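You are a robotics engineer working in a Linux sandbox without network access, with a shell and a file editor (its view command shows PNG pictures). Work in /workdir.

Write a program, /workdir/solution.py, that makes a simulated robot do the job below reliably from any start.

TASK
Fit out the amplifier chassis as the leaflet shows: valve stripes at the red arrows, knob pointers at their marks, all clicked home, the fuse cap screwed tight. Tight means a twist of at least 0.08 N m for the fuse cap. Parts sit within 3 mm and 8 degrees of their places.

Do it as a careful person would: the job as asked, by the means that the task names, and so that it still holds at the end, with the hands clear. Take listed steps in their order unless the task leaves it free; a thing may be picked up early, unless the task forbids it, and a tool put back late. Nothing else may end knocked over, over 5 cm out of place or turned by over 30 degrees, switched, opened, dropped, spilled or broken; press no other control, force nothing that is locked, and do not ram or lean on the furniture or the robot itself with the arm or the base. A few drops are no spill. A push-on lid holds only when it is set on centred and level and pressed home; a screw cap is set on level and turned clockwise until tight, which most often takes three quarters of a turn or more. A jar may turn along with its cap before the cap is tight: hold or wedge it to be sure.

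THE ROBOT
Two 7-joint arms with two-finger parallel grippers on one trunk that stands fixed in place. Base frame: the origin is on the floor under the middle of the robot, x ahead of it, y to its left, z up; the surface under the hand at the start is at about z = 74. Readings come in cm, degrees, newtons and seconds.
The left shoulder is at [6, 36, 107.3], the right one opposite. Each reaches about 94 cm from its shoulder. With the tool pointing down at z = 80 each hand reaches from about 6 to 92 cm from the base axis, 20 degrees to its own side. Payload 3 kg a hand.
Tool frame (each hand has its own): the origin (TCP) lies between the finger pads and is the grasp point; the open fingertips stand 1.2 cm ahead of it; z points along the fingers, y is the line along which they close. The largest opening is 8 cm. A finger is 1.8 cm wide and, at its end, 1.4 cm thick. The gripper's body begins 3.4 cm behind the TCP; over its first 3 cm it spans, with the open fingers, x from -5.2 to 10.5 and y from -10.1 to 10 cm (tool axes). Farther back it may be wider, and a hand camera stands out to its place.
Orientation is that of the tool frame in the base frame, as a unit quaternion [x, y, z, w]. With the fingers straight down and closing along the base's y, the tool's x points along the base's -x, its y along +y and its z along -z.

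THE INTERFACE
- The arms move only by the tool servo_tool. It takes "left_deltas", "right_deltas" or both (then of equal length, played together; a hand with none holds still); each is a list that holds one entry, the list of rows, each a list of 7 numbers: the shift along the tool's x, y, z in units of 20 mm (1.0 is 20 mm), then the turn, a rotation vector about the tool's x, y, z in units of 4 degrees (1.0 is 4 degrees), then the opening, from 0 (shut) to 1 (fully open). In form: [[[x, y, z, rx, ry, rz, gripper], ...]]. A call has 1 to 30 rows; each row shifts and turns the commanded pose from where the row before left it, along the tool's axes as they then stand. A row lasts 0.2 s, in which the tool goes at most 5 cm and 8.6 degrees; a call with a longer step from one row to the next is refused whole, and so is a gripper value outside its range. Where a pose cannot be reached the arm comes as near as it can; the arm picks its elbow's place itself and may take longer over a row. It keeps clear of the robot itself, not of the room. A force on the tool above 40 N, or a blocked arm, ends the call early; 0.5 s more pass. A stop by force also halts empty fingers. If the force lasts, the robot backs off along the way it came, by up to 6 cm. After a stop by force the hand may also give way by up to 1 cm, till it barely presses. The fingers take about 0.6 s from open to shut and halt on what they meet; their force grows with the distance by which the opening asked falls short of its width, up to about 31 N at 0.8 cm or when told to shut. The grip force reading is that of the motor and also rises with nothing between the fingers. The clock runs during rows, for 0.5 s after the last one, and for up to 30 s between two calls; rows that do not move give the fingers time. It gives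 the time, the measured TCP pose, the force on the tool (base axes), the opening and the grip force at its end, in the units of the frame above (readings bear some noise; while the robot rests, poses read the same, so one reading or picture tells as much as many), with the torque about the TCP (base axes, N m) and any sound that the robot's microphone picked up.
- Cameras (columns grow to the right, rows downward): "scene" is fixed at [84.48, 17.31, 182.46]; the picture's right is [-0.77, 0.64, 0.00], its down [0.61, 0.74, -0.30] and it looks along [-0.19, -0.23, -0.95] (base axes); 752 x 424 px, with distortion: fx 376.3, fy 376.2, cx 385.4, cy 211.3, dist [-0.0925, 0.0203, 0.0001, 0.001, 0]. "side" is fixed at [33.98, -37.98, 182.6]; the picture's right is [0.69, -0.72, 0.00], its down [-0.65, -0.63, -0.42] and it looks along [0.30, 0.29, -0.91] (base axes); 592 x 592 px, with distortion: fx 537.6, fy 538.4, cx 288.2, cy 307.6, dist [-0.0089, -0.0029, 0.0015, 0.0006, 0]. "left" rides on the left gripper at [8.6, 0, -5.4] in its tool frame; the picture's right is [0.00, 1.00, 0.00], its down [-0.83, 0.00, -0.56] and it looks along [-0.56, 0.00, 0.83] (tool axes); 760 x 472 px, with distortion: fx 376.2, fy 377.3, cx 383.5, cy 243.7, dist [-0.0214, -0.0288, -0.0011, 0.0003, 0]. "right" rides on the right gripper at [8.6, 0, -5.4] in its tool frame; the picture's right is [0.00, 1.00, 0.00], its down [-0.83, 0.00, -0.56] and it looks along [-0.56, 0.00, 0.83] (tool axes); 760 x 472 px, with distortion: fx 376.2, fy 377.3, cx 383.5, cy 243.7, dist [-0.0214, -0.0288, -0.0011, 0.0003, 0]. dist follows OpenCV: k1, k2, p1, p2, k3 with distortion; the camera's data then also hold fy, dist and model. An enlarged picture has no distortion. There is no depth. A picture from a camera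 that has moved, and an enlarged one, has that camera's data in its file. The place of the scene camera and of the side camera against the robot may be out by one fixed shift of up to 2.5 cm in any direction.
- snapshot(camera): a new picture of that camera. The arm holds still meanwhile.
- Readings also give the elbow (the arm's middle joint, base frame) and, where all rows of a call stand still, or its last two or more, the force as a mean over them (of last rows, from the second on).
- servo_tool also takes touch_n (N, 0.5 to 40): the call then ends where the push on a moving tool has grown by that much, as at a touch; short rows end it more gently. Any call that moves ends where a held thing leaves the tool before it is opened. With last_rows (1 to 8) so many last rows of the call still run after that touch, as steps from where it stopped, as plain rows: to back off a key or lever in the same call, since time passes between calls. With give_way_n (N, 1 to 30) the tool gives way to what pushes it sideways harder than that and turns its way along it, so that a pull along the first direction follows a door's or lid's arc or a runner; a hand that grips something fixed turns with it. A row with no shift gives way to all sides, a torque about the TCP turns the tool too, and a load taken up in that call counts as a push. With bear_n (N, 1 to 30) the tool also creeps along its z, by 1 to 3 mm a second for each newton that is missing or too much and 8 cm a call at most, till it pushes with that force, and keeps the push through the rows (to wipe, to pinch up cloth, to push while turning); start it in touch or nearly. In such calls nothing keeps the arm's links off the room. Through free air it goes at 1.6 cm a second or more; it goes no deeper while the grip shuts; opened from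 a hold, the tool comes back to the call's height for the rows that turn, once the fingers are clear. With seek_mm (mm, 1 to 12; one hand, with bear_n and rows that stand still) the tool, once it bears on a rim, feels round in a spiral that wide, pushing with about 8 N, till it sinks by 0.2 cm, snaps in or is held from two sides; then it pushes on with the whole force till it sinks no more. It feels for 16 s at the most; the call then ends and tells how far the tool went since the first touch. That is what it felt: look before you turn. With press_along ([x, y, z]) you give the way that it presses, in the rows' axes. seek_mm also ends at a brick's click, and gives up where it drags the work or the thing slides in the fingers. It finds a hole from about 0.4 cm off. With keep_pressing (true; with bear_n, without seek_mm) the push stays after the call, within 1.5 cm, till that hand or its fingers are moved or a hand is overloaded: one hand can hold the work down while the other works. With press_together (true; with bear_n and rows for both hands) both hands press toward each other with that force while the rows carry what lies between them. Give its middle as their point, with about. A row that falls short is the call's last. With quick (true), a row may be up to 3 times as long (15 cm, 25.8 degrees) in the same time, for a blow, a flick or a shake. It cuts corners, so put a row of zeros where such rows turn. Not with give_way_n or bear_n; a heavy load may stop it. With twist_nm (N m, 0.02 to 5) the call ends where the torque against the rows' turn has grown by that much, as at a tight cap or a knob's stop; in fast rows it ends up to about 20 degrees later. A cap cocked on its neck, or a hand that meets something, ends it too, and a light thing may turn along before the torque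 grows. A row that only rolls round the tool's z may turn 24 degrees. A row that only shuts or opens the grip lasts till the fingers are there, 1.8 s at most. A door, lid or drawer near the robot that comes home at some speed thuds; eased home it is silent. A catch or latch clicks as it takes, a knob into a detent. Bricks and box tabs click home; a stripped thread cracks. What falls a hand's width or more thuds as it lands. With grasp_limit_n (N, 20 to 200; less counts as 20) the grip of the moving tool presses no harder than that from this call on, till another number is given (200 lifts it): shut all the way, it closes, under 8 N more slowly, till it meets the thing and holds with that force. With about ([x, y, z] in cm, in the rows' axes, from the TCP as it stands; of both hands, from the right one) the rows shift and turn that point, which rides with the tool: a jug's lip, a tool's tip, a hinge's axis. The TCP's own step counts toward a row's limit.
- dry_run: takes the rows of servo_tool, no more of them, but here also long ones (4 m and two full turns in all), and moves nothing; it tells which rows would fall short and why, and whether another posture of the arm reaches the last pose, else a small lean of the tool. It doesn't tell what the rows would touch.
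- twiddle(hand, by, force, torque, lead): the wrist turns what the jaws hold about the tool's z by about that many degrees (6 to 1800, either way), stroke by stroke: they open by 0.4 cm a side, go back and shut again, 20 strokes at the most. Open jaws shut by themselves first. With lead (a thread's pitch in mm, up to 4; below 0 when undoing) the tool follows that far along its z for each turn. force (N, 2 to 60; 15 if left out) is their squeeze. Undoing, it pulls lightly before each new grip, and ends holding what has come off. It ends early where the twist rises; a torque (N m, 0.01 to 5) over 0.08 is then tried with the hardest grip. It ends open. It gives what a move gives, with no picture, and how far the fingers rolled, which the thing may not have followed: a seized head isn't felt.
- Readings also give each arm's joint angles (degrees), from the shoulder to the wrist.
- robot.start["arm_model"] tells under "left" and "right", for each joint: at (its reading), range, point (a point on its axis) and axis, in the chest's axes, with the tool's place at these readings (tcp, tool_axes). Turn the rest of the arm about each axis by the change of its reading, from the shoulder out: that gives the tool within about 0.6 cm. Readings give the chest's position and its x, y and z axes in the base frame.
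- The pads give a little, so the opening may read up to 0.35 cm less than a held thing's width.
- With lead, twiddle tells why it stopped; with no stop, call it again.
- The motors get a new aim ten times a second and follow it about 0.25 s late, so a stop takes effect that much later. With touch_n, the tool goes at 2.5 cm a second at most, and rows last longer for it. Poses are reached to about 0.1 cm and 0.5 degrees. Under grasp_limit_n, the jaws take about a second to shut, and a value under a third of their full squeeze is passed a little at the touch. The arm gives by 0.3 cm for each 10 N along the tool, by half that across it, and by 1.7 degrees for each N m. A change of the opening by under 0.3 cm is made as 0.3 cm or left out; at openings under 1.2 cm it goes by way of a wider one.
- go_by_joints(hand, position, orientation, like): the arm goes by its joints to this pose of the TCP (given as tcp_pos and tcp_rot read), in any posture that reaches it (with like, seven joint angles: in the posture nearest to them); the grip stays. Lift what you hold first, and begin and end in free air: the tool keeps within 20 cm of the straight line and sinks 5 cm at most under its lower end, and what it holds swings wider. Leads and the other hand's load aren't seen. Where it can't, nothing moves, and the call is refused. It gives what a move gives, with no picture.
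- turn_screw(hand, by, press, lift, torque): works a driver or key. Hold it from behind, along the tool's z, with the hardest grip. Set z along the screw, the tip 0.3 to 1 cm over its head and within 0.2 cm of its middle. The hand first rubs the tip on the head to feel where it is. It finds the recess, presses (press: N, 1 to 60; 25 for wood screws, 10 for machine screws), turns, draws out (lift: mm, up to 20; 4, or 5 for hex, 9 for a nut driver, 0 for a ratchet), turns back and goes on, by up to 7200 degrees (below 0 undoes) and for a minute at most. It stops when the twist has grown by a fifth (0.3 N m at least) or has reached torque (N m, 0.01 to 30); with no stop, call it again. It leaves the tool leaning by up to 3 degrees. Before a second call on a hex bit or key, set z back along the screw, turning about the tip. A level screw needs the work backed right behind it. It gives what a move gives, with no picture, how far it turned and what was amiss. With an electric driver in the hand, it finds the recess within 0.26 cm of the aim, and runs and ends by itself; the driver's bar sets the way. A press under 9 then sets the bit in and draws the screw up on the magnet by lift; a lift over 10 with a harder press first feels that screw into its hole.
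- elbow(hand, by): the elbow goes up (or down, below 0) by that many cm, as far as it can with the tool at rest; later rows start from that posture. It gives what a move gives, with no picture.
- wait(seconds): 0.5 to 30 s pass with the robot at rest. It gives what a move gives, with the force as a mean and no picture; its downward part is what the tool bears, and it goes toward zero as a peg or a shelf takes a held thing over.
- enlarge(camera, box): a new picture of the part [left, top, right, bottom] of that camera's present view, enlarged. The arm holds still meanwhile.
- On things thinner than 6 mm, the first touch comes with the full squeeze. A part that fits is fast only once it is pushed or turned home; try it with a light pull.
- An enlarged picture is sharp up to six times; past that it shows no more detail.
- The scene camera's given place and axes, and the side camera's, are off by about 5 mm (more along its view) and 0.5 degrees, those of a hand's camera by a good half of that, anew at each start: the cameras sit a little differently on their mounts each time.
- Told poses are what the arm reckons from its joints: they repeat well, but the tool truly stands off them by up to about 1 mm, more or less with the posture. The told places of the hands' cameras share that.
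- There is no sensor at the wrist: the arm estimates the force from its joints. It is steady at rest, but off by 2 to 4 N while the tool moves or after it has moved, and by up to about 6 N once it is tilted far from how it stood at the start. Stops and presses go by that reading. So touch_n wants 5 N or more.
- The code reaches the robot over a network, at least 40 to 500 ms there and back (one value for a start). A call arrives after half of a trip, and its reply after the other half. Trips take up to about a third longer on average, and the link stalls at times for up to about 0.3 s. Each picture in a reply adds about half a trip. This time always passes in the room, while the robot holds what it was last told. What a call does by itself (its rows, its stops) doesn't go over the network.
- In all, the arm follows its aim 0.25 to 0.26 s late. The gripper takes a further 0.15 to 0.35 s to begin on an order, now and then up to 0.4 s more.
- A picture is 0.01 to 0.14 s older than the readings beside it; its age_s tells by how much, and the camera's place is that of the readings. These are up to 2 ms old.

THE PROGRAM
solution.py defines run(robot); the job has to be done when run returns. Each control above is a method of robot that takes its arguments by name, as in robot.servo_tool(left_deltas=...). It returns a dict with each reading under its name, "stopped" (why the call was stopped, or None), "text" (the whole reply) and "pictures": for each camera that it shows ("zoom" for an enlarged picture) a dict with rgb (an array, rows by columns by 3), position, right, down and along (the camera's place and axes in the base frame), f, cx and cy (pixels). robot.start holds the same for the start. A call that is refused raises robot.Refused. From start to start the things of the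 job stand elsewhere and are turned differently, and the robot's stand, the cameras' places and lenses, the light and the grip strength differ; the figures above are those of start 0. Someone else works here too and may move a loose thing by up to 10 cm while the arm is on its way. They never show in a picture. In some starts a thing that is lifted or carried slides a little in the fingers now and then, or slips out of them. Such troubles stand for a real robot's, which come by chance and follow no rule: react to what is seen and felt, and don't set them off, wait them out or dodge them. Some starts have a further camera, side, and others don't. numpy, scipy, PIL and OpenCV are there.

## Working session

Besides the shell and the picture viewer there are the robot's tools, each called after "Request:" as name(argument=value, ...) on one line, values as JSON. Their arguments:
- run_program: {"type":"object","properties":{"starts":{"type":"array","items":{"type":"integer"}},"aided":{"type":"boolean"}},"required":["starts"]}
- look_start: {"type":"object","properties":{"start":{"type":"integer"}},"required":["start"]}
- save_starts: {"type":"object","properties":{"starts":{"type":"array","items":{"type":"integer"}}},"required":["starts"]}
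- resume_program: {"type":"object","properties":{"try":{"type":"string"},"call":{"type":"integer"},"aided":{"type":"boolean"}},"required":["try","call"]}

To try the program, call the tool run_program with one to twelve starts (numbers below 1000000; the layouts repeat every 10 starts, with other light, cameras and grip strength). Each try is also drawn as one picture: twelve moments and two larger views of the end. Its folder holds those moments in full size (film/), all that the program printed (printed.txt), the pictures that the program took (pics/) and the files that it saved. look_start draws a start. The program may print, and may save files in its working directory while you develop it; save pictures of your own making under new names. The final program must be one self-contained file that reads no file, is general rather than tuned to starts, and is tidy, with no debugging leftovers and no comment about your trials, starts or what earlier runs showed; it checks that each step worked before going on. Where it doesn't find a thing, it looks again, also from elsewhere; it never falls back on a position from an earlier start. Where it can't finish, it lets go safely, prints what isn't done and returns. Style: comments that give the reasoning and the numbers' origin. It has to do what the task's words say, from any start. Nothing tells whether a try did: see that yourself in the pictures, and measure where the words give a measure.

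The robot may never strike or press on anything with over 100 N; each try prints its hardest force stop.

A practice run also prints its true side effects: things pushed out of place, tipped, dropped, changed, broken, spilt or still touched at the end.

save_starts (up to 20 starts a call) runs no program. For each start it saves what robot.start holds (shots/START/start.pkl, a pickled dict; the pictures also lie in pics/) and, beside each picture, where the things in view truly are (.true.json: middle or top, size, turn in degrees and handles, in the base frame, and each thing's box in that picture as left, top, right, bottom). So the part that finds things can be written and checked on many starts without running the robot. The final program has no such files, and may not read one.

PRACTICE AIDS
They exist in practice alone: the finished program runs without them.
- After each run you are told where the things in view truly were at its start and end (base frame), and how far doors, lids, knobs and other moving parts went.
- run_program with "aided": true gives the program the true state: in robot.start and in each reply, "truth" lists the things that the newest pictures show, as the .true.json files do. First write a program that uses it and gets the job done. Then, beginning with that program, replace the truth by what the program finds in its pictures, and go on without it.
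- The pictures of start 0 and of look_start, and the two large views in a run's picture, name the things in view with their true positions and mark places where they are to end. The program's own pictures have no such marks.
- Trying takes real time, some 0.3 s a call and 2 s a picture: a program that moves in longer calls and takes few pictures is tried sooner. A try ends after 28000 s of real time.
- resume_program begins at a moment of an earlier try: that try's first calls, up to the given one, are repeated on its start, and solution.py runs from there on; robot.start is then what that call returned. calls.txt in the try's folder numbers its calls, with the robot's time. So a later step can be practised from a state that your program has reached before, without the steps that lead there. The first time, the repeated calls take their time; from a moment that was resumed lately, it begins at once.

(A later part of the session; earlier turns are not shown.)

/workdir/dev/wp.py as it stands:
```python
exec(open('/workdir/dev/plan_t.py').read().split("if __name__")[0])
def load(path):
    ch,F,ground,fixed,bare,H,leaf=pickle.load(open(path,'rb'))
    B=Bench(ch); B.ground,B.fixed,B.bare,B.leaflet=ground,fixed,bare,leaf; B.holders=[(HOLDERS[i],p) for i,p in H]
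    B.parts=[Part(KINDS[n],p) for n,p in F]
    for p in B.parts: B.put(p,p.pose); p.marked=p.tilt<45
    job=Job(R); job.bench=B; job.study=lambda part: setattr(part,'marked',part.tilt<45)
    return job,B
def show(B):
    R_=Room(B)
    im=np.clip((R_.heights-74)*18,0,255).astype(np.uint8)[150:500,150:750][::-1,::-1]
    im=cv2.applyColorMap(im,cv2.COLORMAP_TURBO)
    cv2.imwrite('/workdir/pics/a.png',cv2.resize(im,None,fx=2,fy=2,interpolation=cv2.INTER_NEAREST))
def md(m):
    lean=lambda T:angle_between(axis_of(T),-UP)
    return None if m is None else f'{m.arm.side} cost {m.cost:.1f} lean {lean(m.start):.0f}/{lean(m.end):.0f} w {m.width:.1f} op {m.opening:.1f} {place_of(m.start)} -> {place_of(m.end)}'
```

```bash
cd /workdir && sed -n 11,14p runs/033_start28/printed.txt | cut -c1-250;  grep -n -m1 -B12 -A12 "hardest at" runs/033_start28/printed.txt | cut -c1-290; echo; sed -n '/=== 15 /,/=== 16 /p' runs/033_start39/printed.txt | cut -c1-210
```

```text
  located #22 [71.49 -6.   79.29] tilt 0.0/-51 spin 0.0 | truth amplifier chassis [71.5, -6.0, 80.1] tilt 0 yaw -90.0
    #24 t=65 r {'touch_n': 5.0} p=[67.58, -2.51, 80.46] F=[0.5, -0.8, 1.4] o=0.0 g=26.3 stopped in row 20 (right hand): the force on the tool changed by as much as was asked; the commanded pose now lies on the row's line, as far along as the tool got
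  set up #26 [71.49 -6.   79.11] tilt 0.0/-47 spin 0.0 [array([-0.05, -0.32, -0.5 ]), array([-0.12,  0.03, -0.46])] [array([-0.09, -0.31,  0.25]), array([-0.18,  0.02, -0.28])]
  unwind #81 left [-132.8, 38.1, 128.6, 144.2, -30.9, 64.0, -28.4]
342-  gripped #622 o=2.19 hold [-0.02  0.    0.69]
343-    #623 t=1643 l {'touch_n': 20.0} p=[60.23, 15.71, 77.71] F=[-0.4, -0.3, -0.6] o=2.18 g=37.2
344-  held #625 score 0.82 shift [ 0.   -0.04  0.  ] spin 0.3 at [64.26  1.67 82.66] | truth blue pointer knob [64.1, 1.6, 82.9] tilt 0 yaw -90.0
345-  chassis #625 n 56 (array([0.08, 0.14, 0.  ]), 0.88)
346-    #627 t=1654 l {'touch_n': 7.0} p=[64.26, 1.75, 81.24] F=[-1.4, -1.0, 1.5] o=2.18 g=37.3 stopped in row 17 (left hand): the force on the tool changed by as much as was asked; the commanded pose now lies on the row's line, as far along as the tool got
347-    #628 t=1658 l {'touch_n': 33.0} p=[64.23, 1.69, 81.0] F=[-0.5, -2.9, 29.1] o=2.18 g=37.3 heard: snap
348-  press #629 ok True above -0.10 off [ 0.   -0.07]
349-  study #632-634 blue knob views 2 score 0.95/0.63 [64.21  1.76 80.41] tilt 0.0/146 spin 0.1 marked True moved [-0.09  0.02  0.09] off seat [-0.04  0.02 -0.  ] | truth blue pointer knob [64.2, 1.7, 80.6] tilt 0 yaw -90.0
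350-=== 15 green knob #634 t=1668 real=1262
351-  study #634-638 green knob views 2 score 0.98/0.73 [51.06 31.91 74.71] tilt 0.0/103 spin 88.6 marked True moved [0.04 0.1  0.  ]  | truth green pointer knob [51.1, 31.8, 74.9] tilt 0 yaw -2.0
352-  move #638 left cost 10.6 lean 15/15 w 2.3 op 3.1 from [51.06 31.91 75.31] to [64.25 -3.56 81.01] SEAT
353-  hover #640 score 0.92 shift [-0.03  0.08 -0.  ]
354:    #642 t=1688 l {'touch_n': 7.0} p=[51.03, 31.93, 75.46] F=[-1.3, 0.7, 3.2] o=3.08 g=1.1 stops so far: 1, the hardest at 40 N stopped in row 11 (left hand): the force on the tool passed its limit at 40 N (the readings are from after the stop); the commanded pose is now the measured o
355-    #643 t=1690 l  p=[51.02, 31.93, 75.46] F=[-0.6, 0.5, 0.0] o=2.18 g=36.9 stops so far: 1, the hardest at 40 N
356-  gripped #643 o=2.18 hold [-0.14  0.    0.74]
357-    #644 t=1691 l {'touch_n': 20.0} p=[51.03, 31.97, 77.05] F=[-1.3, 0.2, -0.2] o=2.18 g=37.3 stops so far: 1, the hardest at 40 N
358-    #645 t=1696 l  p=[64.14, -3.58, 83.53] F=[-0.3, 0.6, 0.5] o=2.18 g=37.6 stops so far: 1, the hardest at 40 N
359-  held #646 score 0.93 shift [-0.01 -0.07 -0.01] spin -0.5 at [64.17 -3.5  82.78] | truth green pointer knob [64.0, -3.6, 83.0] tilt 0 yaw -91.0
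360-  chassis #646 n 81 (array([0.06, 0.08, 0.01]), 0.86)
361-    #647 t=1698 l  p=[64.3, -3.59, 82.59] F=[-0.9, 0.0, 0.2] o=2.18 g=37.2 stops so far: 1, the hardest at 40 N
362-    #648 t=1702 l {'touch_n': 7.0} p=[64.36, -3.62, 81.27] F=[-0.6, 0.1, 0.3] o=2.18 g=37.1 stops so far: 1, the hardest at 40 N stopped in row 19 (left hand): the force on the tool changed by as much as was asked; the commanded pose now lies on the row's line, as far along as the tool
363-    #649 t=1706 l {'touch_n': 33.0} p=[64.31, -3.59, 81.16] F=[6.2, 1.6, 29.0] o=2.18 g=37.1 heard: snap stops so far: 1, the hardest at 40 N
364-    #650 t=1707 l  p=[64.32, -3.59, 81.16] F=[5.3, -1.0, 1.2] o=2.18 g=36.9 stops so far: 1, the hardest at 40 N
365-  press #650 ok True above -0.01 off [ 0.05 -0.04]
366-    #651 t=1709 l  p=[64.32, -3.59, 81.16] F=[-0.4, 0.6, 0.5] o=3.08 g=0.1 stops so far: 1, the hardest at 40 N

=== 15 green knob #612 t=1719 real=1210
  study #612-617 green knob views 2 score 0.89/0.64 [58.81 27.16 75.68] tilt 0.0/79 spin 126.4 marked True moved [0.   0.04 0.  ]  | truth green pointer knob [59.0, 27.1, 75.7] tilt 0 yaw 36.0
  move #617 left cost 7.0 lean 7/8 w 2.3 op 3.1 from [58.85 27.11 76.78] to [64.06 -8.62 81.68] SEAT
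  hover #619 score 0.75 shift [-0.02  0.04 -0.  ]
    #621 t=1749 l {'touch_n': 7.0} p=[58.85, 27.06, 76.82] F=[2.5, 2.0, 0.3] o=3.08 g=0.1
  gripped #622 o=2.2 hold [0.   0.   1.15]
    #623 t=1752 l {'touch_n': 20.0} p=[58.8, 27.1, 78.45] F=[0.9, 1.3, -0.5] o=2.2 g=35.2
  held #625 score 0.91 shift [-0.01 -0.   -0.02] spin -0.0 at [64.05 -8.67 82.77] | truth green pointer knob [63.9, -8.7, 82.8] tilt 0 yaw -110.0
  chassis #625 n 62 (array([-0.08,  0.14, -0.  ]), 0.79)
    #627 t=1763 l {'touch_n': 7.0} p=[63.92, -8.45, 82.76] F=[3.4, 1.0, 0.6] o=2.12 g=36.6 stopped in row 9 (left hand): the force on the tool changed by as much as was asked; the commanded pose now lies on the
  press #627 ok False above 1.05 off [-0.    0.02]
    #630 t=1767 l {'touch_n': 7.0} p=[64.01, -8.49, 82.67] F=[5.1, -1.1, 2.3] o=2.12 g=36.3 stopped in row 9 (left hand): the force on the tool changed by as much as was asked; the commanded pose now lies on th
  press #630 ok False above 0.96 off [ 0.04 -0.06]
    #633 t=1772 l {'touch_n': 7.0} p=[63.83, -8.51, 82.78] F=[2.7, 0.2, -0.1] o=2.12 g=35.9 stopped in row 8 (left hand): the force on the tool changed by as much as was asked; the commanded pose now lies on th
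  press #633 ok False above 1.07 off [ 0.02 -0.03]
    #636 t=1778 l {'touch_n': 7.0} p=[64.11, -8.53, 81.83] F=[2.5, 0.3, 1.6] o=2.12 g=36.1 stopped in row 19 (left hand): the force on the tool changed by as much as was asked; the commanded pose now lies on th
    #637 t=1783 l {'touch_n': 33.0} p=[64.08, -8.49, 81.61] F=[3.3, -1.6, 26.8] o=2.12 g=35.8
  press #638 ok False above -0.10 off [0.05 0.04]
    #641 t=1789 l {'touch_n': 7.0} p=[63.85, -8.45, 82.72] F=[3.0, 0.9, 1.5] o=2.12 g=35.8 stopped in row 9 (left hand): the force on the tool changed by as much as was asked; the commanded pose now lies on the
  press #641 ok False above 1.01 off [-0.04 -0.08]
    #644 t=1794 l {'touch_n': 7.0} p=[63.79, -8.53, 82.74] F=[3.0, 1.5, 0.9] o=2.12 g=35.9 stopped in row 8 (left hand): the force on the tool changed by as much as was asked; the commanded pose now lies on the
  press #644 ok False above 1.03 off [-0.04  0.03]
    #647 t=1799 l {'touch_n': 7.0} p=[64.12, -8.51, 81.81] F=[3.9, 0.2, -0.5] o=2.12 g=36.0 stopped in row 15 (left hand): the force on the tool changed by as much as was asked; the commanded pose now lies on t
    #648 t=1803 l {'touch_n': 33.0} p=[64.1, -8.51, 81.63] F=[6.7, -3.7, 22.6] o=2.16 g=36.1 heard: snap
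    #649 t=1805 l  p=[64.08, -8.46, 81.63] F=[3.5, -3.4, -2.6] o=2.12 g=35.7 heard: pop
  press #649 ok False above -0.08 off [-0.02 -0.02]
    #652 t=1810 l {'touch_n': 7.0} p=[63.79, -8.45, 82.7] F=[1.6, 2.5, 0.1] o=2.12 g=35.5 stopped in row 8 (left hand): the force on the tool changed by as much as was asked; the commanded pose now lies on the 
  press #652 ok False above 0.99 off [ 0.05 -0.04]
  held #655 score 0.94 shift [-0.02 -0.03 -0.03] spin 0.0 at [63.92 -8.47 82.94] | truth green pointer knob [63.9, -8.6, 83.1] tilt 0 yaw -109.0
  chassis #655 n 66 (array([ 0.01,  0.07, -0.  ]), 0.79)
    #657 t=1819 l {'touch_n': 7.0} p=[64.1, -8.58, 81.74] F=[2.3, 1.7, 0.1] o=2.12 g=35.3 stopped in row 17 (left hand): the force on the tool changed by as much as was asked; the commanded pose now lies on the
    #658 t=1823 l {'touch_n': 33.0} p=[64.11, -8.55, 81.57] F=[2.0, 2.4, 24.4] o=2.12 g=35.5 heard: snap
  press #659 ok True above -0.11 off [0.05 0.1 ]
  study #662-664 green knob views 2 score 0.87/0.64 [64.06 -8.48 80.58] tilt 0.0/131 spin -18.7 marked True moved [-0.18  0.04  0.11] off seat [-0.04  0.03 -0.  ] | truth green pointer knob [64.2, -8.6, 80.6] t
  locate #664 from [ 71.4  -10.9   79.28] tilt 0.0/-126 spin 0.1
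  outline #666 score 0.65 [ 71.46 -11.05  79.14] tilt 0.0/97 spin 0.2
  chassis #685 n 82 (array([0.01, 0.03, 0.01]), 0.82)
  chassis #685 n 143 (array([-0.04,  0.02, -0.01]), 0.87)
  chassis #685 n 134 (array([-0.01,  0.06,  0.01]), 0.85)
  chassis #685 n 147 (array([-0.09, -0.01, -0.01]), 0.83)
  chassis #685 n 156 (array([ 0.02, -0.01,  0.  ]), 0.85)
  chassis #685 n 146 (array([-0.04, -0.03,  0.  ]), 0.88)
  chassis #685 n 141 (array([ 0.02, -0.02,  0.01]), 0.87)
  chassis #685 n 102 (array([ 0.08, -0.01,  0.01]), 0.89)
  located #685 [ 71.38 -10.95  79.28] tilt 0.0/-166 spin 0.0 | truth amplifier chassis [71.5, -11.0, 80.1] tilt 0 yaw -90.0
  study #685-689 green knob views 2 score 0.99/0.68 [64.08 -8.56 80.58] tilt 0.0/163 spin -18.9 marked True moved [-0.14 -0.    0.11] off seat [ 0.   -0.01 -0.  ] | truth green pointer knob [64.2, -8.6, 80.6] t
  move #689 left cost 10.8 lean 8/8 w 2.3 op 3.1 from [64.08 -8.56 80.78] to [64.08 -8.56 80.78] SEAT
  hover #693 score 0.79 shift [ 0.1   0.05 -0.  ]
    #695 t=1921 l {'touch_n': 7.0} p=[64.17, -8.53, 80.74] F=[2.9, 1.3, 0.6] o=3.04 g=0.0
  gripped #696 o=2.2 hold [-0.01 -0.    0.16]
    #697 t=1926 l  p=[64.1, -8.54, 80.76] F=[5.5, 2.9, 1.7] o=2.2 g=35.7 heard: pop
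    #698 t=1928 l {'touch_n': 7.0} p=[64.11, -8.55, 80.73] F=[4.4, 1.7, 1.9] o=2.2 g=36.2 stopped in row 6 (left hand): the force on the tool changed by as much as was asked; the commanded pose now lies on the 
    #699 t=1932 l {'touch_n': 33.0} p=[64.1, -8.52, 80.72] F=[4.3, 2.5, 27.2] o=2.2 g=36.0 heard: snap
  press #700 ok True above -0.01 off [0.04 0.03]
  study #703-705 green knob views 2 score 0.88/0.64 [64.05 -8.5  80.58] tilt 0.0/57 spin -1.3 marked True moved [-0.07  0.03  0.01] off seat [-0.03  0.06 -0.  ] | truth green pointer knob [64.2, -8.6, 80.6] til
=== 16 yellow knob #705 t=1944 real=1355
```

```bash
cd /workdir && for s in 23 24 25; do echo "=== START $s"; grep -nE -B7 -A1 "Trouble" runs/033_start$s/printed.txt | cut -c1-250; done
```

```text
=== START 23
282-  press #574 ok True above 0.50 off [-0.05 -0.06]
283-  study #577-579 fuse views 2 score 0.91 [ 68.86 -14.55  80.97] tilt 0.0/85 spin 0.3 marked False moved [ 0.03  0.01 -0.51] off seat [-0.01 -0.05 -0.  ] | truth glass fuse [68.9, -14.6, 81.0] tilt 0 yaw -89.0
284-=== 12 fuse cap #579 t=1552 real=1054
285-  study #579-583 fuse cap views 2 score 0.74/0.60 [ 62.48 -43.75  75.96] tilt 8.1/98 spin 0.1 marked False moved [-0.01 -0.04  0.11]  
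286-  move #583 right cost 15.7 lean 7/15 w 2.3 op 4.3 from [ 62.47 -43.69  76.33] to [52.    0.   75.42] 
287-  hover #585 score 0.44 shift [-0.01 -0.03  0.  ]
288-  study #585-591 fuse cap views 3 score 0.58/0.48 [ 62.45 -43.72  75.85] tilt 0.0/4 spin -0.1 marked False moved [-0.03  0.03 -0.11]  
289:Trouble: the fuse cap has moved.
290-  study #591-597 fuse cap views 3 score 0.60/0.52 [ 62.42 -43.74  75.85] tilt 0.0/-121 spin -0.1 marked False moved [-0.03 -0.02  0.  ]  
=== START 24
154-  study #304-308 screening can views 2 score 0.98/0.82 [ 53.45 -19.73  77.18] tilt 0.0/-35 spin -133.5 marked False moved [ 0.02 -0.01 -0.09]  | truth screening can [53.4, -19.7, 77.2] tilt 0 yaw -18.0
155-  move #308 right cost 2.9 lean 8/8 w 2.8 op 4.8 from [ 53.51 -19.75  79.72] to [74.66 -4.58 85.18] SEAT
156-  hover #310 score 0.98 shift [-0.03 -0.02 -0.01]
157-    #312 t=777 r {'touch_n': 7.0} p=[53.51, -19.75, 79.64] F=[-1.0, -1.8, 1.0] o=4.76 g=0.0
158-  gripped #313 o=2.71 hold [0.22 0.   2.47]
159-    #314 t=780 r {'touch_n': 20.0} p=[53.54, -19.76, 81.22] F=[-0.8, -0.4, -3.1] o=2.71 g=38.8
160-    #315 t=782 r  p=[56.71, -17.37, 83.64] F=[-2.0, -2.1, 0.1] o=0.0 g=21.6 stopped in row 6 (right hand): the held thing left the tool; the commanded pose is now the measured one
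161:Trouble: the screening can slipped out of the fingers.
162-found 18 #323 t=798 real=589 chassis [ 76.53 -11.05  79.23] tilt 0.0/-138 spin 0.1 holders 3
=== START 25
49-  study #117-124 output valve views 3 score 0.57 [84.74 33.08 76.28] tilt 92.1/-90 spin 0.2 marked False moved [0.03 0.04 0.05]  | truth output valve [84.7, 33.0, 76.3] tilt 92 yaw -170.0
50-  move #124 left cost 40.3 lean 2/0 w 2.8 op 4.8 from [84.74 33.05 77.18] to [50.   -0.   76.42] 
51-  hover #126 score 0.46 shift [-0.03  0.06  0.  ]
52-    #128 t=348 l {'touch_n': 7.0} p=[84.65, 33.18, 77.44] F=[-0.1, 0.7, 0.6] o=4.79 g=0.0 stopped in row 10 (left hand): the force on the tool changed by as much as was asked; the commanded pose now lies on the row's line, as far along as the tool
53-  gripped #129 o=2.62 hold [-0.07  0.    1.18]
54-    #130 t=352 l {'touch_n': 20.0} p=[84.66, 33.14, 78.99] F=[1.2, 0.5, -0.3] o=2.62 g=42.3
55-    #131 t=353 l  p=[84.65, 33.21, 89.95] F=[0.7, 0.3, -0.6] o=0.0 g=33.2 stopped in row 6 (left hand): the held thing left the tool; the commanded pose is now the measured one
56:Trouble: the output valve slipped out of the fingers.
57-found 18 #140 t=373 real=307 chassis [71.53  9.02 79.24] tilt 0.0/-125 spin -0.1 holders 3
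--
242-  gripped #435 o=3.4 hold [-1.38 -0.    0.8 ]
243-    #436 t=1222 r {'touch_n': 20.0} p=[71.28, -16.29, 78.15] F=[0.6, -1.2, -1.9] o=3.4 g=43.1
244-  held #438 score 0.87 shift [-0.   -0.02  0.01] spin 0.0 at [49.84 -1.8  78.73] | truth filter capacitor [49.9, -1.9, 78.8] tilt 1 yaw 96.0
245-    #439 t=1234 r {'touch_n': 5.0} p=[49.87, -1.87, 78.47] F=[-0.9, -0.7, 1.8] o=3.4 g=42.6 stopped in row 27 (right hand): the force on the tool changed by as much as was asked; the commanded pose now lies on the row's line, as far along as the 
246-  study #441-445 filter capacitor views 2 score 0.84/0.57 [49.85 -1.81 76.84] tilt 0.0/127 spin -19.9 marked False moved [-0.04  0.06 -0.03]  | truth filter capacitor [49.9, -1.9, 76.9] tilt 0 yaw 96.0
247-  move #445 left cost 2.4 lean 7/8 w 3.5 op 5.5 from [49.85 -1.81 78.54] to [69.66  3.22 83.94] SEAT
248-  hover #451 score 0.09 shift [ 0.07 -0.03  0.  ]
249:Trouble: the filter capacitor isn't where it was.
250-found 18 #467 t=1311 real=975 chassis [71.47  9.02 79.24] tilt 0.0/-125 spin -0.1 holders 3
```

```bash
cd /workdir && ls && cat build.sh && wc -l src/*.py && diff -r src keep/src_033 && echo same; tail -5 /tmp/mc.log; ps aux | grep -c "mc.py"
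```

```text
__pycache__
build.sh
dev
keep
pics
runs
shots
solution.py
src
start0
tools_show.py
#!/bin/bash
# build.sh [final | experiment file]
cd /workdir
if [ "$1" = final ]; then cat src/[0-9]*.py > solution.py; else cat src/[0-9]*.py dev/devtail.py $1 > solution.py; fi
python3 -m py_compile solution.py && wc -l solution.py
   109 src/10_base.py
   126 src/20_shapes.py
   156 src/25_things.py
   240 src/30_view.py
   460 src/40_bench.py
   215 src/50_arm.py
   313 src/60_plan.py
   162 src/70_scout.py
   318 src/80_job.py
  2099 total
same
032_start22 ok 92 
032_start27 ok 60 
5 ok 63 
8 ok 79 screenin: <filter c[  0.2 -19.4]> r30/60(23) r17/3(44)_ r45/45(18) r0/0(3)
031_start13 ok 92 output v: SHOVE[89.  29.5 77.4][89.  24.8 77.4] l18/18s(24)_ l24/15s(47)_ l45/45(17) l8/8(5)
2
```

```bash
cd /workdir && cat src/80_job.py
```

```text
# ---------------------------------------------------------------------------------------------
# The job
# ---------------------------------------------------------------------------------------------

MOVES = 15               # tries for one seat; a lying part takes three moves when all goes well
TOUCH = 7.0              # a push that counts as a touch; the force reading drifts by up to 4 N
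PRESS = 33.0             # push fits take up to 30 N, and the arm backs off at 40
# Where a part is tried around its aim if it meets a rim, as the seats take their parts only from
# about 0.1 cm off: an even spiral, out to 0.27 cm along the line on which the fingers close and to
# 0.43 across it, where neither the pads nor the hand's camera fix the part's place as well.
PROBES = 0.06 * np.sqrt(np.arange(32.0))[:, None] * heading(137.5 * np.arange(32.0)) * [0.8, 1.3, 0.0]


def squared(hold, endwise):
    """A part's pose in the tool's frame once the pads have centred it and, by its sides, turned it flat to them."""
    along = axis_of(hold) * [1, endwise, 1]
    return frame(turn(swing(axis_of(hold), along)) @ hold[:3, :3], place_of(hold) * [1, 0, 1])


class Job(Scout):

    # ---- taking and leaving

    def approach(self, part, move):
        """Come down around a part, after a last look at it from just above, and shut the fingers."""
        arm, kind = move.arm, part.kind
        rise = kind.hull(part.pose)[:, 2].max() + 1.5 - carry(move.start, fingers(move.opening))[:, 2].min()
        hover, planned = shifted(move.start, max(rise, 3.5) * UP), part.place
        arm.aperture = move.opening
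        self.travel(arm, hover)
        view = arm.picture(part.place, kind.length + 6.0)
        self.bench.mask(view, part)
        pose, score = best_fit([view], kind.shape, part.pose[None], doubt((0.15, 0.15, 0.03), 0.5), (0.3, 0.2, 0.12))
        if part.hides:
            pose = part.pose
        elif score < SURE or norm(place_of(pose) - part.place) > 0.25:
            pose = part.pose
            self.study(part)
            if norm(place_of(pose) - part.place) > 0.2 or angle_between(axis_of(pose), axis_of(part.pose)) > 5.0:
                raise Mishap(f"the {kind.name} has moved")
            self.travel(arm, hover)
        start = shifted(move.start, place_of(pose) - planned)
        arm.glide(shifted(start, 3.0 * UP))
        arm.glide(start, 0.3, touch_n=TOUCH)
        if arm.tool[2, 3] > start[2, 3] + 0.5:  # a finger that lands on the part itself stops higher up than that
            raise Lost(part, "or something next to it is in the fingers' way")
        arm.grip(0.0)
        endwise = move.width == kind.length
        if abs(arm.opening - move.width) > 0.5 + 0.2 * endwise or arm.opening < kind.radius:  # the pads give by up to 0.35 cm
            arm.grip(move.opening)
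            raise Lost(part, "isn't between the fingers as it should be")
        arm.load, arm.touched, arm.hold = part, part, squared(np.linalg.inv(arm.tool) @ pose, endwise)

    def lift(self, arm, opening):
        part = arm.load
        if arm.glide(shifted(arm.tool, 1.6 * UP), 0.4, touch_n=20.0):
            self.let_go(arm, opening)
            raise Lost(part, "didn't come up freely")
        part.seat, part.fast = None, False

    def aim(self, arm, goal, lift):
        """Hold the part that high over its goal, and take a picture that tells how it sits in the fingers."""
        kind = arm.load.kind
        self.travel(arm, shifted(goal @ np.linalg.inv(arm.hold), lift * UP))
        view = arm.picture(place_of(arm.tool @ arm.hold) - 0.25 * kind.length * UP, kind.length + 12.0)
        arm.hold = np.linalg.inv(arm.tool) @ fit_held(view, kind, arm.tool @ arm.hold)
        return view

    def let_go(self, arm, opening):
        """Open the fingers and rise until they are clear of the part."""
        part, arm.load = arm.load, None
        self.bench.put(part, arm.tool @ arm.hold)
        arm.grip(opening)
        rise = part.kind.hull(part.pose)[:, 2].max() + 1.5 - carry(arm.tool, fingers(opening))[:, 2].min()
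        arm.glide(shifted(arm.tool, max(rise, 3.5) * UP), 1.0)

    def put_down(self, arm, goal, opening):
        self.aim(arm, goal, 1.8)
        # Short rows keep the touch light, although the stop takes effect 0.25 s late.
        arm.glide(shifted(goal @ np.linalg.inv(arm.hold), -0.9 * UP), 0.085, touch_n=5.0)
        self.let_go(arm, opening)

    def put_aside(self, arm):
        """Put down what the hand holds, in any way in which it will rest."""
        if (goal := Room(self.bench, arm.load).rest_for(arm)) is None:
            raise Mishap(f"there is no room to put down the {arm.load.kind.name}")
        self.put_down(arm, goal, min(arm.opening + 2.0, 8.0))

    def shove(self, part, move):
        arm = move.arm
        arm.aperture = 0.0
        self.travel(arm, shifted(move.start, 4.0 * UP))
        if arm.glide(move.start, 0.3, touch_n=TOUCH) or arm.glide(move.end, 0.3, touch_n=2 * TOUCH):
            arm.glide(shifted(arm.tool, 4.0 * UP), 1.0)
            raise Lost(part, "can't be pushed along")
        arm.glide(shifted(arm.tool, 0.8 * unit(place_of(move.start) - place_of(move.end)) + 0.3 * UP), 0.5)
        arm.glide(shifted(arm.tool, 4.0 * UP), 1.0)
        part.pose = move.pose

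    # ---- fitting

    def sight(self, arm, seat, spin):
        """The tool's pose for a part at home.  With part and chassis in one picture, the errors of arm and camera drop out."""
        view = self.aim(arm, seat.pose(self.bench.chassis, spin=spin), seat.mouth - seat.depth + 1.3)
        self.bench.mask(view, arm.load)
        view.hide(arm.load.kind.hull(arm.tool @ arm.hold))
        if (chassis := sight_chassis(view, self.bench.chassis)) is None:
            raise Moved("the chassis isn't where it was")
        creep = np.linalg.inv(self.bench.chassis) @ chassis  # the pushes shift it a little
        self.bench.move_chassis(self.bench.chassis @ frame(yawed(0.5 * bearing(creep[:3, 0])), place_of(creep) * [0.5, 0.5, 0.0]))
        return seat.pose(chassis, spin=spin) @ np.linalg.inv(arm.hold)

    def press(self, arm, tool, seat):
        """Lower the part lightly and, unless it has met a rim, push it home."""
        arm.push(shifted(tool, -0.6 * UP), TOUCH)
        height = arm.tool[2, 3] - tool[2, 3]
        if not seat.clicks:
            arm.load.fast = height <= seat.entered
        elif height <= seat.entered:
            # A push bends the arm up by 0.05 cm for each N, and outwards by a quarter of that.
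            inward = unit((arm.shoulder - place_of(tool)) * [1, 1, 0])
            arm.push(shifted(arm.tool, (1.7 + height) * (inward / 4.0 - UP)), PRESS)

    def withdraw(self, arm, tool, seat):
        """Lift a part that hasn't gone in clear of its seat, as sliding on a rim would tilt it."""
        clear = frame(arm.tool[:3, :3], [*arm.tool[:2, 3], tool[2, 3] + seat.mouth - seat.depth + 0.7])
        if seat.kind is FUSE_CAP:  # a cap that resists has caught its thread
            arm.load.fast = bool(arm.glide(clear, 0.2, touch_n=10.0))
        else:
            arm.glide(clear, 0.5)

    def insert(self, arm, goal, seat):
        """Try the part at its aim and then around it."""
        spin = bearing((np.linalg.inv(self.bench.chassis) @ goal)[:3, 0])
        for number, probe in enumerate(PROBES):
            if number % 8 == 0:  # it may have slid in the fingers meanwhile
                aim = self.sight(arm, seat, spin)
            tool = shifted(aim, yawed(bearing(aim[:3, 1])) @ probe)
            arm.glide(shifted(tool, (seat.mouth - seat.depth + 0.45) * UP), 0.5)
            self.press(arm, tool, seat)
            if not arm.load.fast:
                self.withdraw(arm, tool, seat)
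            if arm.load.fast:
                return
        raise Mishap(f"the {seat.kind.name} didn't go into its seat")

    def screw_on(self, arm):
        """Turn the cap until the twist has twice in a row reached nearly twice what is asked for."""
        part, start, stops = arm.load, arm.tool, 0
        arm.load = None
        for _ in range(30):  # the thread takes about two turns, or 16 strokes
            arm.reply = arm.robot.twiddle(hand=arm.side, by=45.0, force=15.0, torque=0.15, lead=1.5)
            stops = stops + 1 if "twist" in (arm.reply["stopped"] or "") else 0
            arm.aperture = arm.opening
            start[2, 3] = arm.tool[2, 3]
            arm.glide(start)
            if stops == 2:
                break
        arm.load = part
        return stops == 2

    def install(self, arm, goal, move):
        part, seat = arm.load, move.seat
        if part.seat:  # it may only have to be turned, set upright or pressed
            tool = goal @ np.linalg.inv(arm.hold)
            arm.glide(frame(tool[:3, :3], [*tool[:2, 3], arm.tool[2, 3]]), 0.5)
            self.press(arm, tool, seat)
            if not part.fast and part.hides:
                self.withdraw(arm, tool, seat)
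            elif not part.fast:
                self.lift(arm, move.opening)
        if not part.fast:
            self.insert(arm, goal, seat)
        if seat.kind is FUSE_CAP:
            part.fast = self.screw_on(arm)
        self.let_go(arm, move.opening)
        if not part.hides:
            self.verify(part, seat, [arm.picture(part.place, part.kind.length + 6.0)])

    def verify(self, part, seat, views=()):
        """Look at a part that has been fitted.  Rework is a risk, so a fault has to show twice.

        In between the chassis is sighted anew: a part that clings to an opening finger drags it along.
        """
        placing, fast = np.linalg.inv(self.bench.chassis) @ part.pose, part.fast
        with contextlib.suppress(Lost):
            self.study(part, views)
        if not self.is_home(part):
            part.pose, part.seat, part.fast = self.bench.chassis @ placing, seat, fast
            self.locate()
            self.study(part)

    def is_home(self, part):
        """Whether a part is fast, and well within the 8 degrees that are asked for.  Its seat leaves it 0.1 cm of play."""
        if not part.fast:
            return False
        error = np.linalg.inv(part.seat.pose(self.bench.chassis)) @ part.pose
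        return (norm(error[:2, 3]) < 0.5 and abs(error[2, 3]) < 0.4 and part.tilt < part.seat.lean
                and (not part.kind.mark or part.marked and abs(bearing(error[:3, 0])) < 5.0))

    def is_done(self, seat):
        return any(part.seat is seat and self.is_home(part) for part in self.bench.parts)

    def choose(self, seat):
        """The part for a seat and its next move, or else a move that gets a neighbour out of its way."""
        parts = ([part for part in self.bench.parts if part.seat is seat]
                 or [part for part in self.bench.parts if part.kind is seat.kind and not part.seat])
        if not parts:
            raise Missing(seat)
        part = min(parts, key=lambda part: Planner(self.bench, self.arms, part, seat).effort())
        if not part.seat:
            self.study(part)
        planner = Planner(self.bench, self.arms, part, seat)
        move, effort = planner.best(), planner.effort()
        if move and planner.taking.min() <= AWKWARD:
            return part, move
        near = [other for other in self.bench.parts if other is not part and not other.seat and norm(other.place - part.place) < 15.0]
        eased = {other: min(Planner(self.bench, self.arms, part, seat, other).effort(), 99.0) + 0.1 * norm(other.place - part.place) for other in near}
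        near.sort(key=eased.get)
        if cleared := self.clear([other for other in near if eased[other] + DETOUR < min(effort, 99.0)], part):
            return cleared
        if (shove := planner.shove()) and (move is None or shove.cost + DETOUR / 2 < planner.taking.min()):
            return part, shove
        if choice := (part, move) if move else self.clear(near, part):  # it may take more than one out of the way
            return choice
        raise Stuck(f"the {part.kind.name} can't be taken")

    def clear(self, others, part):
        """The first of these parts that can be moved out of the way of another, with its move; else None."""
        for other in others:
            self.study(other)
            if move := Planner(self.bench, self.arms, other, next(seat for seat in SEATS if seat.kind is other.kind)).away_from(part.place):
                return other, move
        return None

    def advance(self, seat):
        """Make one move that brings a part nearer to this seat."""
        part, move = self.choose(seat)
        if not move.width:
            return self.shove(part, move)
        self.bench.failures.append(move.start)  # it counts as one until the part has been taken
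        self.approach(part, move)
        if not (move.seat and part.seat is move.seat):
            self.lift(move.arm, move.opening)
        self.bench.failures.pop()
        if move.seat:
            self.install(move.arm, move.pose, move)
        else:
            self.put_down(move.arm, move.pose, move.opening)

    def recover(self, mishap):
        """Get the hands free, and find again whatever has gone astray."""
        for arm in self.arms:
            if arm.load:
                self.put_aside(arm)
        if isinstance(mishap, Moved):
            self.locate()
        if isinstance(mishap, (Missing, Moved)):
            self.survey()
            if isinstance(mishap, Missing) and mishap.seat.kind is FUSE_CAP and all(part.kind is not FUSE_CAP for part in self.bench.parts):
                self.bench.parts.append(Part(FUSE_CAP, mishap.seat.pose(self.bench.chassis), mishap.seat))  # feel for it there
        elif mishap.place is not None:
            self.search_near(mishap.place)

    def attempt(self, step, *arguments):
        """Take a step, and if it goes wrong put things in order again, as far as that can be done.  Gives the mishaps."""
        mishaps = []
        for _ in range(4):
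            try:
                step(*arguments)
                break
            except Mishap as mishap:
                print(f"Trouble: {mishap}.")
                mishaps.append(mishap)
                step, arguments = self.recover, [mishap]
        return mishaps

    def fit(self, seat):
        covered = [other for other in SEATS[:SEATS.index(seat)] if other.spot == seat.spot]
        for _ in range(MOVES):
            if self.is_done(seat) or not all(map(self.is_done, covered)) or any(arm.load for arm in self.arms):
                break
            if any(isinstance(mishap, Stuck) for mishap in self.attempt(self.advance, seat)):
                break

    def inspect(self):
        """Look again at each part that shows: fitting its neighbours may have disturbed it."""
        for part in sorted(self.bench.parts, key=lambda part: -part.place[1]):
            if part.fast and part.kind not in (SMALL_VALVE, FUSE, FUSE_CAP):
                self.attempt(self.verify, part, part.seat)

    def finish(self):
        """Bring both hands clear of the work, and tell what isn't done."""
        for arm in self.arms:
            if arm.load:
                self.attempt(self.put_aside, arm)
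            self.attempt(self.travel, arm, arm.home)
        for number, seat in enumerate(SEATS, 1):
            if not self.is_done(seat):
                print(f"Not done: step {number}, the {seat.kind.name}.")


def run(robot):
    job = Job(robot)
    try:
        job.set_up()
        job.survey()
        for _ in range(3):
            for seat in SEATS:
                job.fit(seat)
            job.inspect()
            if all(map(job.is_done, SEATS)):
                break
    except Mishap as mishap:
        print(f"Trouble: {mishap}.")
    job.finish()
```

```bash
cd /workdir && cat src/70_scout.py; cat /tmp/mc.log | tail -40; ps aux | grep "mc.py"
```

```text
# ---------------------------------------------------------------------------------------------
# Getting about and looking.  One arm works at a time; the other waits at its home.
# ---------------------------------------------------------------------------------------------

TABLE = np.array([68.0, 0.0, 74.0])      # a point on the table, in the middle of what both arms reach


def seen_from(arm, target, azimuth, slant):
    """A liking for lines of sight with that slant, that far to the side of the one from the shoulder."""
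    wish = np.cos(np.radians(slant)) * UP - np.sin(np.radians(slant)) * heading(bearing(target - arm.shoulder) + azimuth)
    return lambda rays: -angle_between(rays, wish) / 6.0


def unlike(views, part):
    """A liking for lines of sight that add most to the views taken of a part, and show its ends if it lies.

    A picture tells only in which plane through the eye the part's axis lies, so these planes should cross.
    """
    axis, taken = axis_of(part.pose), [place_of(view.camera) - part.place for view in views]
    ends = 4.0 * (part.kind.topsy and part.tilt > 45.0)

    def liking(rays):
        news = [angle_between(rays, ray).clip(0.0, 65.0) / 28.0 + 3.0 * norm(np.cross(unit(np.cross(axis, rays)), unit(np.cross(axis, ray))))
                for ray in taken]
        return np.min(news or [0.0], axis=0) - np.abs(angle_between(rays, UP) - 36.0) / 20.0 + ends * np.abs(rays @ axis).clip(0.0, 0.55)
    return liking


class Scout:
    def __init__(self, robot):
        self.arms = [Arm(robot, "left"), Arm(robot, "right")]
        # Until the chassis is found, this stands for things of any height that may be on the table.
        self.bench = Bench(frame(place=TABLE + (MAT_HEIGHT + CHASSIS_HEIGHT) * UP))
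        self.bench.fixed += 13.0

    def travel(self, arm, goal):
        room = Room(self.bench, arm.load)
        for mover, pose in [(other, other.home) for other in self.arms if other is not arm] + [(arm, goal)]:
            for attempt in range(4):  # a row that falls short is a call's last
                if mover.is_at(pose):
                    break
                if mover.wound or attempt == 2:
                    mover.unwind()
                if why := mover.follow(room.route(mover, pose)):
                    raise Mishap(f"the {mover.side} arm was stopped on its way: {why}", place_of(mover.tool))
        if not arm.is_at(goal):
            raise Mishap(f"the {arm.side} arm doesn't reach {place_of(goal).round()}")

    def look(self, arms, target, width, distance, liking, part=None):
        """A picture of a point, or of the part there, from the best place that a hand can get to."""
        room = Room(self.bench, part)
        azimuth, slant, farther = grid(np.arange(0, 360, 15), np.arange(8, 58, 7), [0, 5, 10]).T
        choices = []
        for arm in arms:
            tools = arm.viewpoints(target, azimuth, slant, distance + farther)
            eyes = place_of(tools @ arm.lens)
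            way = norm(place_of(tools) - place_of(arm.tool)) / 40.0 + angle_between(tools[:, :3, 0], arm.tool[:3, 0]) / 180.0
            costs = 2.0 * arm.posture(tools)[0] + 0.15 * farther + way - liking(unit(eyes - target))
            if part:
                costs += 6.0 * room.hidden(part.kind.hull(part.pose)[::5], eyes)
            costs[room.shortfall(arm, tools) > -1.0] = np.inf
            choices.append((costs.min(), arm, tools[costs.argmin()]))
        cost, arm, tool = min(choices, key=lambda choice: choice[0])
        if np.isinf(cost):
            return []
        self.travel(arm, tool)
        return [arm.picture(target, width)]

    def arm_for(self, point):
        return min(self.arms, key=lambda arm: norm(point - arm.shoulder))

    def locate(self, uncalibrated=()):
        """Find the chassis in a wide picture; then fit it in close ones, and with it these arms' cameras.  Gives those."""
        for azimuth, arm in itertools.product((0.0, 40.0, -40.0), self.arms):
            target = TABLE + [0.0, 8.0 * arm.sign, 5.0]
            chassis = find_chassis(self.look([arm], target, 200.0, 42.0, seen_from(arm, target, azimuth, 25.0)), TABLE)
            if chassis is None:
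                continue
            if not uncalibrated:  # its height is known by then
                chassis[2, 3] = self.bench.chassis[2, 3]
            self.bench.move_chassis(chassis)
            views = []
            for arm in sorted(self.arms, key=lambda other: other is not arm):
                target = place_of(chassis) + [0.0, 4.0 * arm.sign, 0.0]
                # Only views from different distances tell an error along the camera's axis from one of height.
                for side, slant, distance in ((65, 36, 21), (0, 8, 42), (0, 45, 32), (-65, 36, 21)):
                    views += self.look([arm], target, 30.0, distance, seen_from(arm, target, side, slant))
            for view in views:
                self.bench.mask(view)
            chassis = calibrate(views, chassis, uncalibrated, 5.0 if uncalibrated else 0.002)
            if all(sight_chassis(view, chassis) is not None for view in views):
                self.bench.move_chassis(chassis)
                return views
        raise Mishap("the chassis is nowhere to be seen")

    def set_up(self):
        """Calibrate the cameras on the chassis.  Pictures leave its height in doubt by 0.3 cm, so that is felt."""
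        views = self.locate(self.arms)
        spot = self.bench.chassis @ frame(DOWN, [-3.9, 3.5, 1.35])  # the shut fingertips on its top, 0.8 cm from any socket
        arm = self.arm_for(place_of(spot))
        arm.aperture = 0.0
        self.travel(arm, shifted(spot, 1.0 * UP))
        arm.glide(shifted(spot, -0.8 * UP), 0.085, touch_n=5.0)
        pressed = shifted(arm.tool, -0.5 * UP)  # after a touch the hand gives way; this bears on again with 5 to 10 N
        arm.glide(pressed, 0.1)
        error = arm.tool[2, 3] - spot[2, 3]
        arm.follow(arm.between(pressed, shifted(spot, 4.0 * UP), 1.0))
        arm.aperture = 8.0
        if abs(error) < 0.6:
            self.bench.move_chassis(calibrate(views, shifted(self.bench.chassis, error * UP), self.arms, 0.002))

    def survey(self, slant=22.0):
        """Picture the table around the chassis, patch by patch and from two sides, and map it."""
        middle, views, wide = place_of(self.bench.chassis), [], []
        for arm in sorted(self.arms, key=lambda arm: arm.is_at(arm.home)):
            patches = [(-21, 9), (-21, 27), (-21, 44), (-4, 44), (-4, 27), (13, 27), (13, 44)]
            targets = [middle + [x, y * arm.sign, -3.8] for x, y in patches]
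            for side, order in ((45.0, targets), (-45.0, targets[::-1])):
                for target in order:
                    views += self.look([arm], target, 36.0, 38.0, seen_from(arm, target, side, slant))
            target = middle + [0.0, 12.0 * arm.sign, 0.0]
            wide += self.look([arm], target, 200.0, 42.0, seen_from(arm, target, 0.0, slant + 3.0))
        self.bench.find_furniture(views + wide)
        self.bench.find_anew(views, middle + [-4.0, 0.0, 0.0], (27.0, 55.0))

    def search_near(self, point):
        """Look around a point for the parts that are missing, also on the chassis."""
        target, arm, views = np.r_[point[:2], self.bench.supports()[cells_of(point)] + 1.0], self.arm_for(point), []
        for side, slant in ((60, 29), (0, 8), (0, 36), (-60, 29)):
            views += self.look([arm], target, 42.0, 36.0, seen_from(arm, target, side, slant))
        self.bench.find_anew(views, target, (14.7, 14.7))

    def study(self, part, views=()):
        """Look at a part closely, from more sides until its pose and its right end are sure and its mark is read."""
        kind, views = part.kind, list(views)
        part.marked, sure = part.marked and part.fast, False  # a part that is fast keeps its spin, even if its mark is hidden
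        for count in range(2, 6):
            for _ in range(count - len(views)):
                views += self.look(self.arms, part.place, kind.length + 8.0, 20.0, unlike(views, part), part)
            for view in views:
                self.bench.mask(view, part)
            flips = (0.0, 180.0) if kind.topsy and not part.seat else (0.0,)
            poses = np.array([polish(views, kind, part.pose @ frame(turn([flip, 0.0, 0.0]))) for flip in flips])
            merits = agreement(views, kind.shape, poses, bonus=1 / 300)  # the wrong way round it leaves a bore unexplained
            pose = poses[merits.argmax()]
            score = agreement(views, kind.shape, pose[None])[0]
            sure = score > SURE and (part.seat or self.bench.possible(kind, pose[None], part)[0])
            if sure:
                self.bench.put(part, self.bench.settle(views, kind, pose))
                if len(flips) > 1 and np.ptp(merits) < 0.11 or count == 2 and score < SURE + 0.25:
                    continue
                if not kind.mark or part.tilt > 45.0:
                    break
                if (pose := read_mark(views, kind, part.pose)) is not None:
                    part.pose, part.marked = pose, True
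                    break
            elif count > 2:
                break
        if not sure:
            raise Lost(part, "isn't where it was")
031_start13 ok 80 output v: SHOVE[89.3 29.8 77.5][89.3 25.1 77.5] l22/22s(26)_ l24/15s(47)_ l45/45(17) l8/8(6)
032_start26 ok 85 
032_start20 ok 130 small va: SHOVE[69.9 19.3 76.6][69.9 26.  76.6] l15/15s(15)_ l0/10E(42)_ l45/45(19) r0/0(2)
031_start14 ok 77 
032_start29 ok 69 small va: SHOVE[75.3  7.8 76.6][75.3 14.5 76.6] l11/11s(20)_ l1/0E(46)_ l45/45(19) r8/8(2)
031_start11 ok 82 
032_start22 ok 100 
032_start27 ok 73 
5 ok 85 small va: SHOVE[76.1 26.9 76.5][69.4 26.9 76.5] l25/25s(12)_ l10/10E(43)_ l45/45(20) l8/8(3)
8 ok 73 
031_start13 ok 88 output v: SHOVE[89.5 29.5 77.4][89.4 24.8 77.4] l15/15s(25)_ l24/15s(47)_ l45/45(17) l8/8(5)
032_start26 ok 90 output v: <small va[-0.5 23.1]> l7/8(10) l1/0(38)_ l45/45(15) r8/8(3)
032_start20 ok 81 small va: SHOVE[69.7 19.1 76.6][69.7 25.8 76.6] l15/15s(15)_ l0/0Es(40)_ l30/60(17) l0/0(3)
031_start14 ok 63 
032_start29 ok 65 small va: SHOVE[75.3  7.9 76.7][75.3 14.6 76.7] l11/11s(18)_ l1/10E(42)_ l45/45(19) r8/8(2)
031_start11 ok 76 
032_start22 ok 92 
032_start27 ok 60 
5 ok 63 
8 ok 79 screenin: <filter c[  0.2 -19.4]> r30/60(23) r17/3(44)_ r45/45(18) r0/0(3)
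031_start13 ok 92 output v: SHOVE[89.  29.5 77.4][89.  24.8 77.4] l18/18s(24)_ l24/15s(47)_ l45/45(17) l8/8(5)
agent    28944  0.0  0.0   4320  2660 ?        S    14:00   0:00 grep mc.py
```

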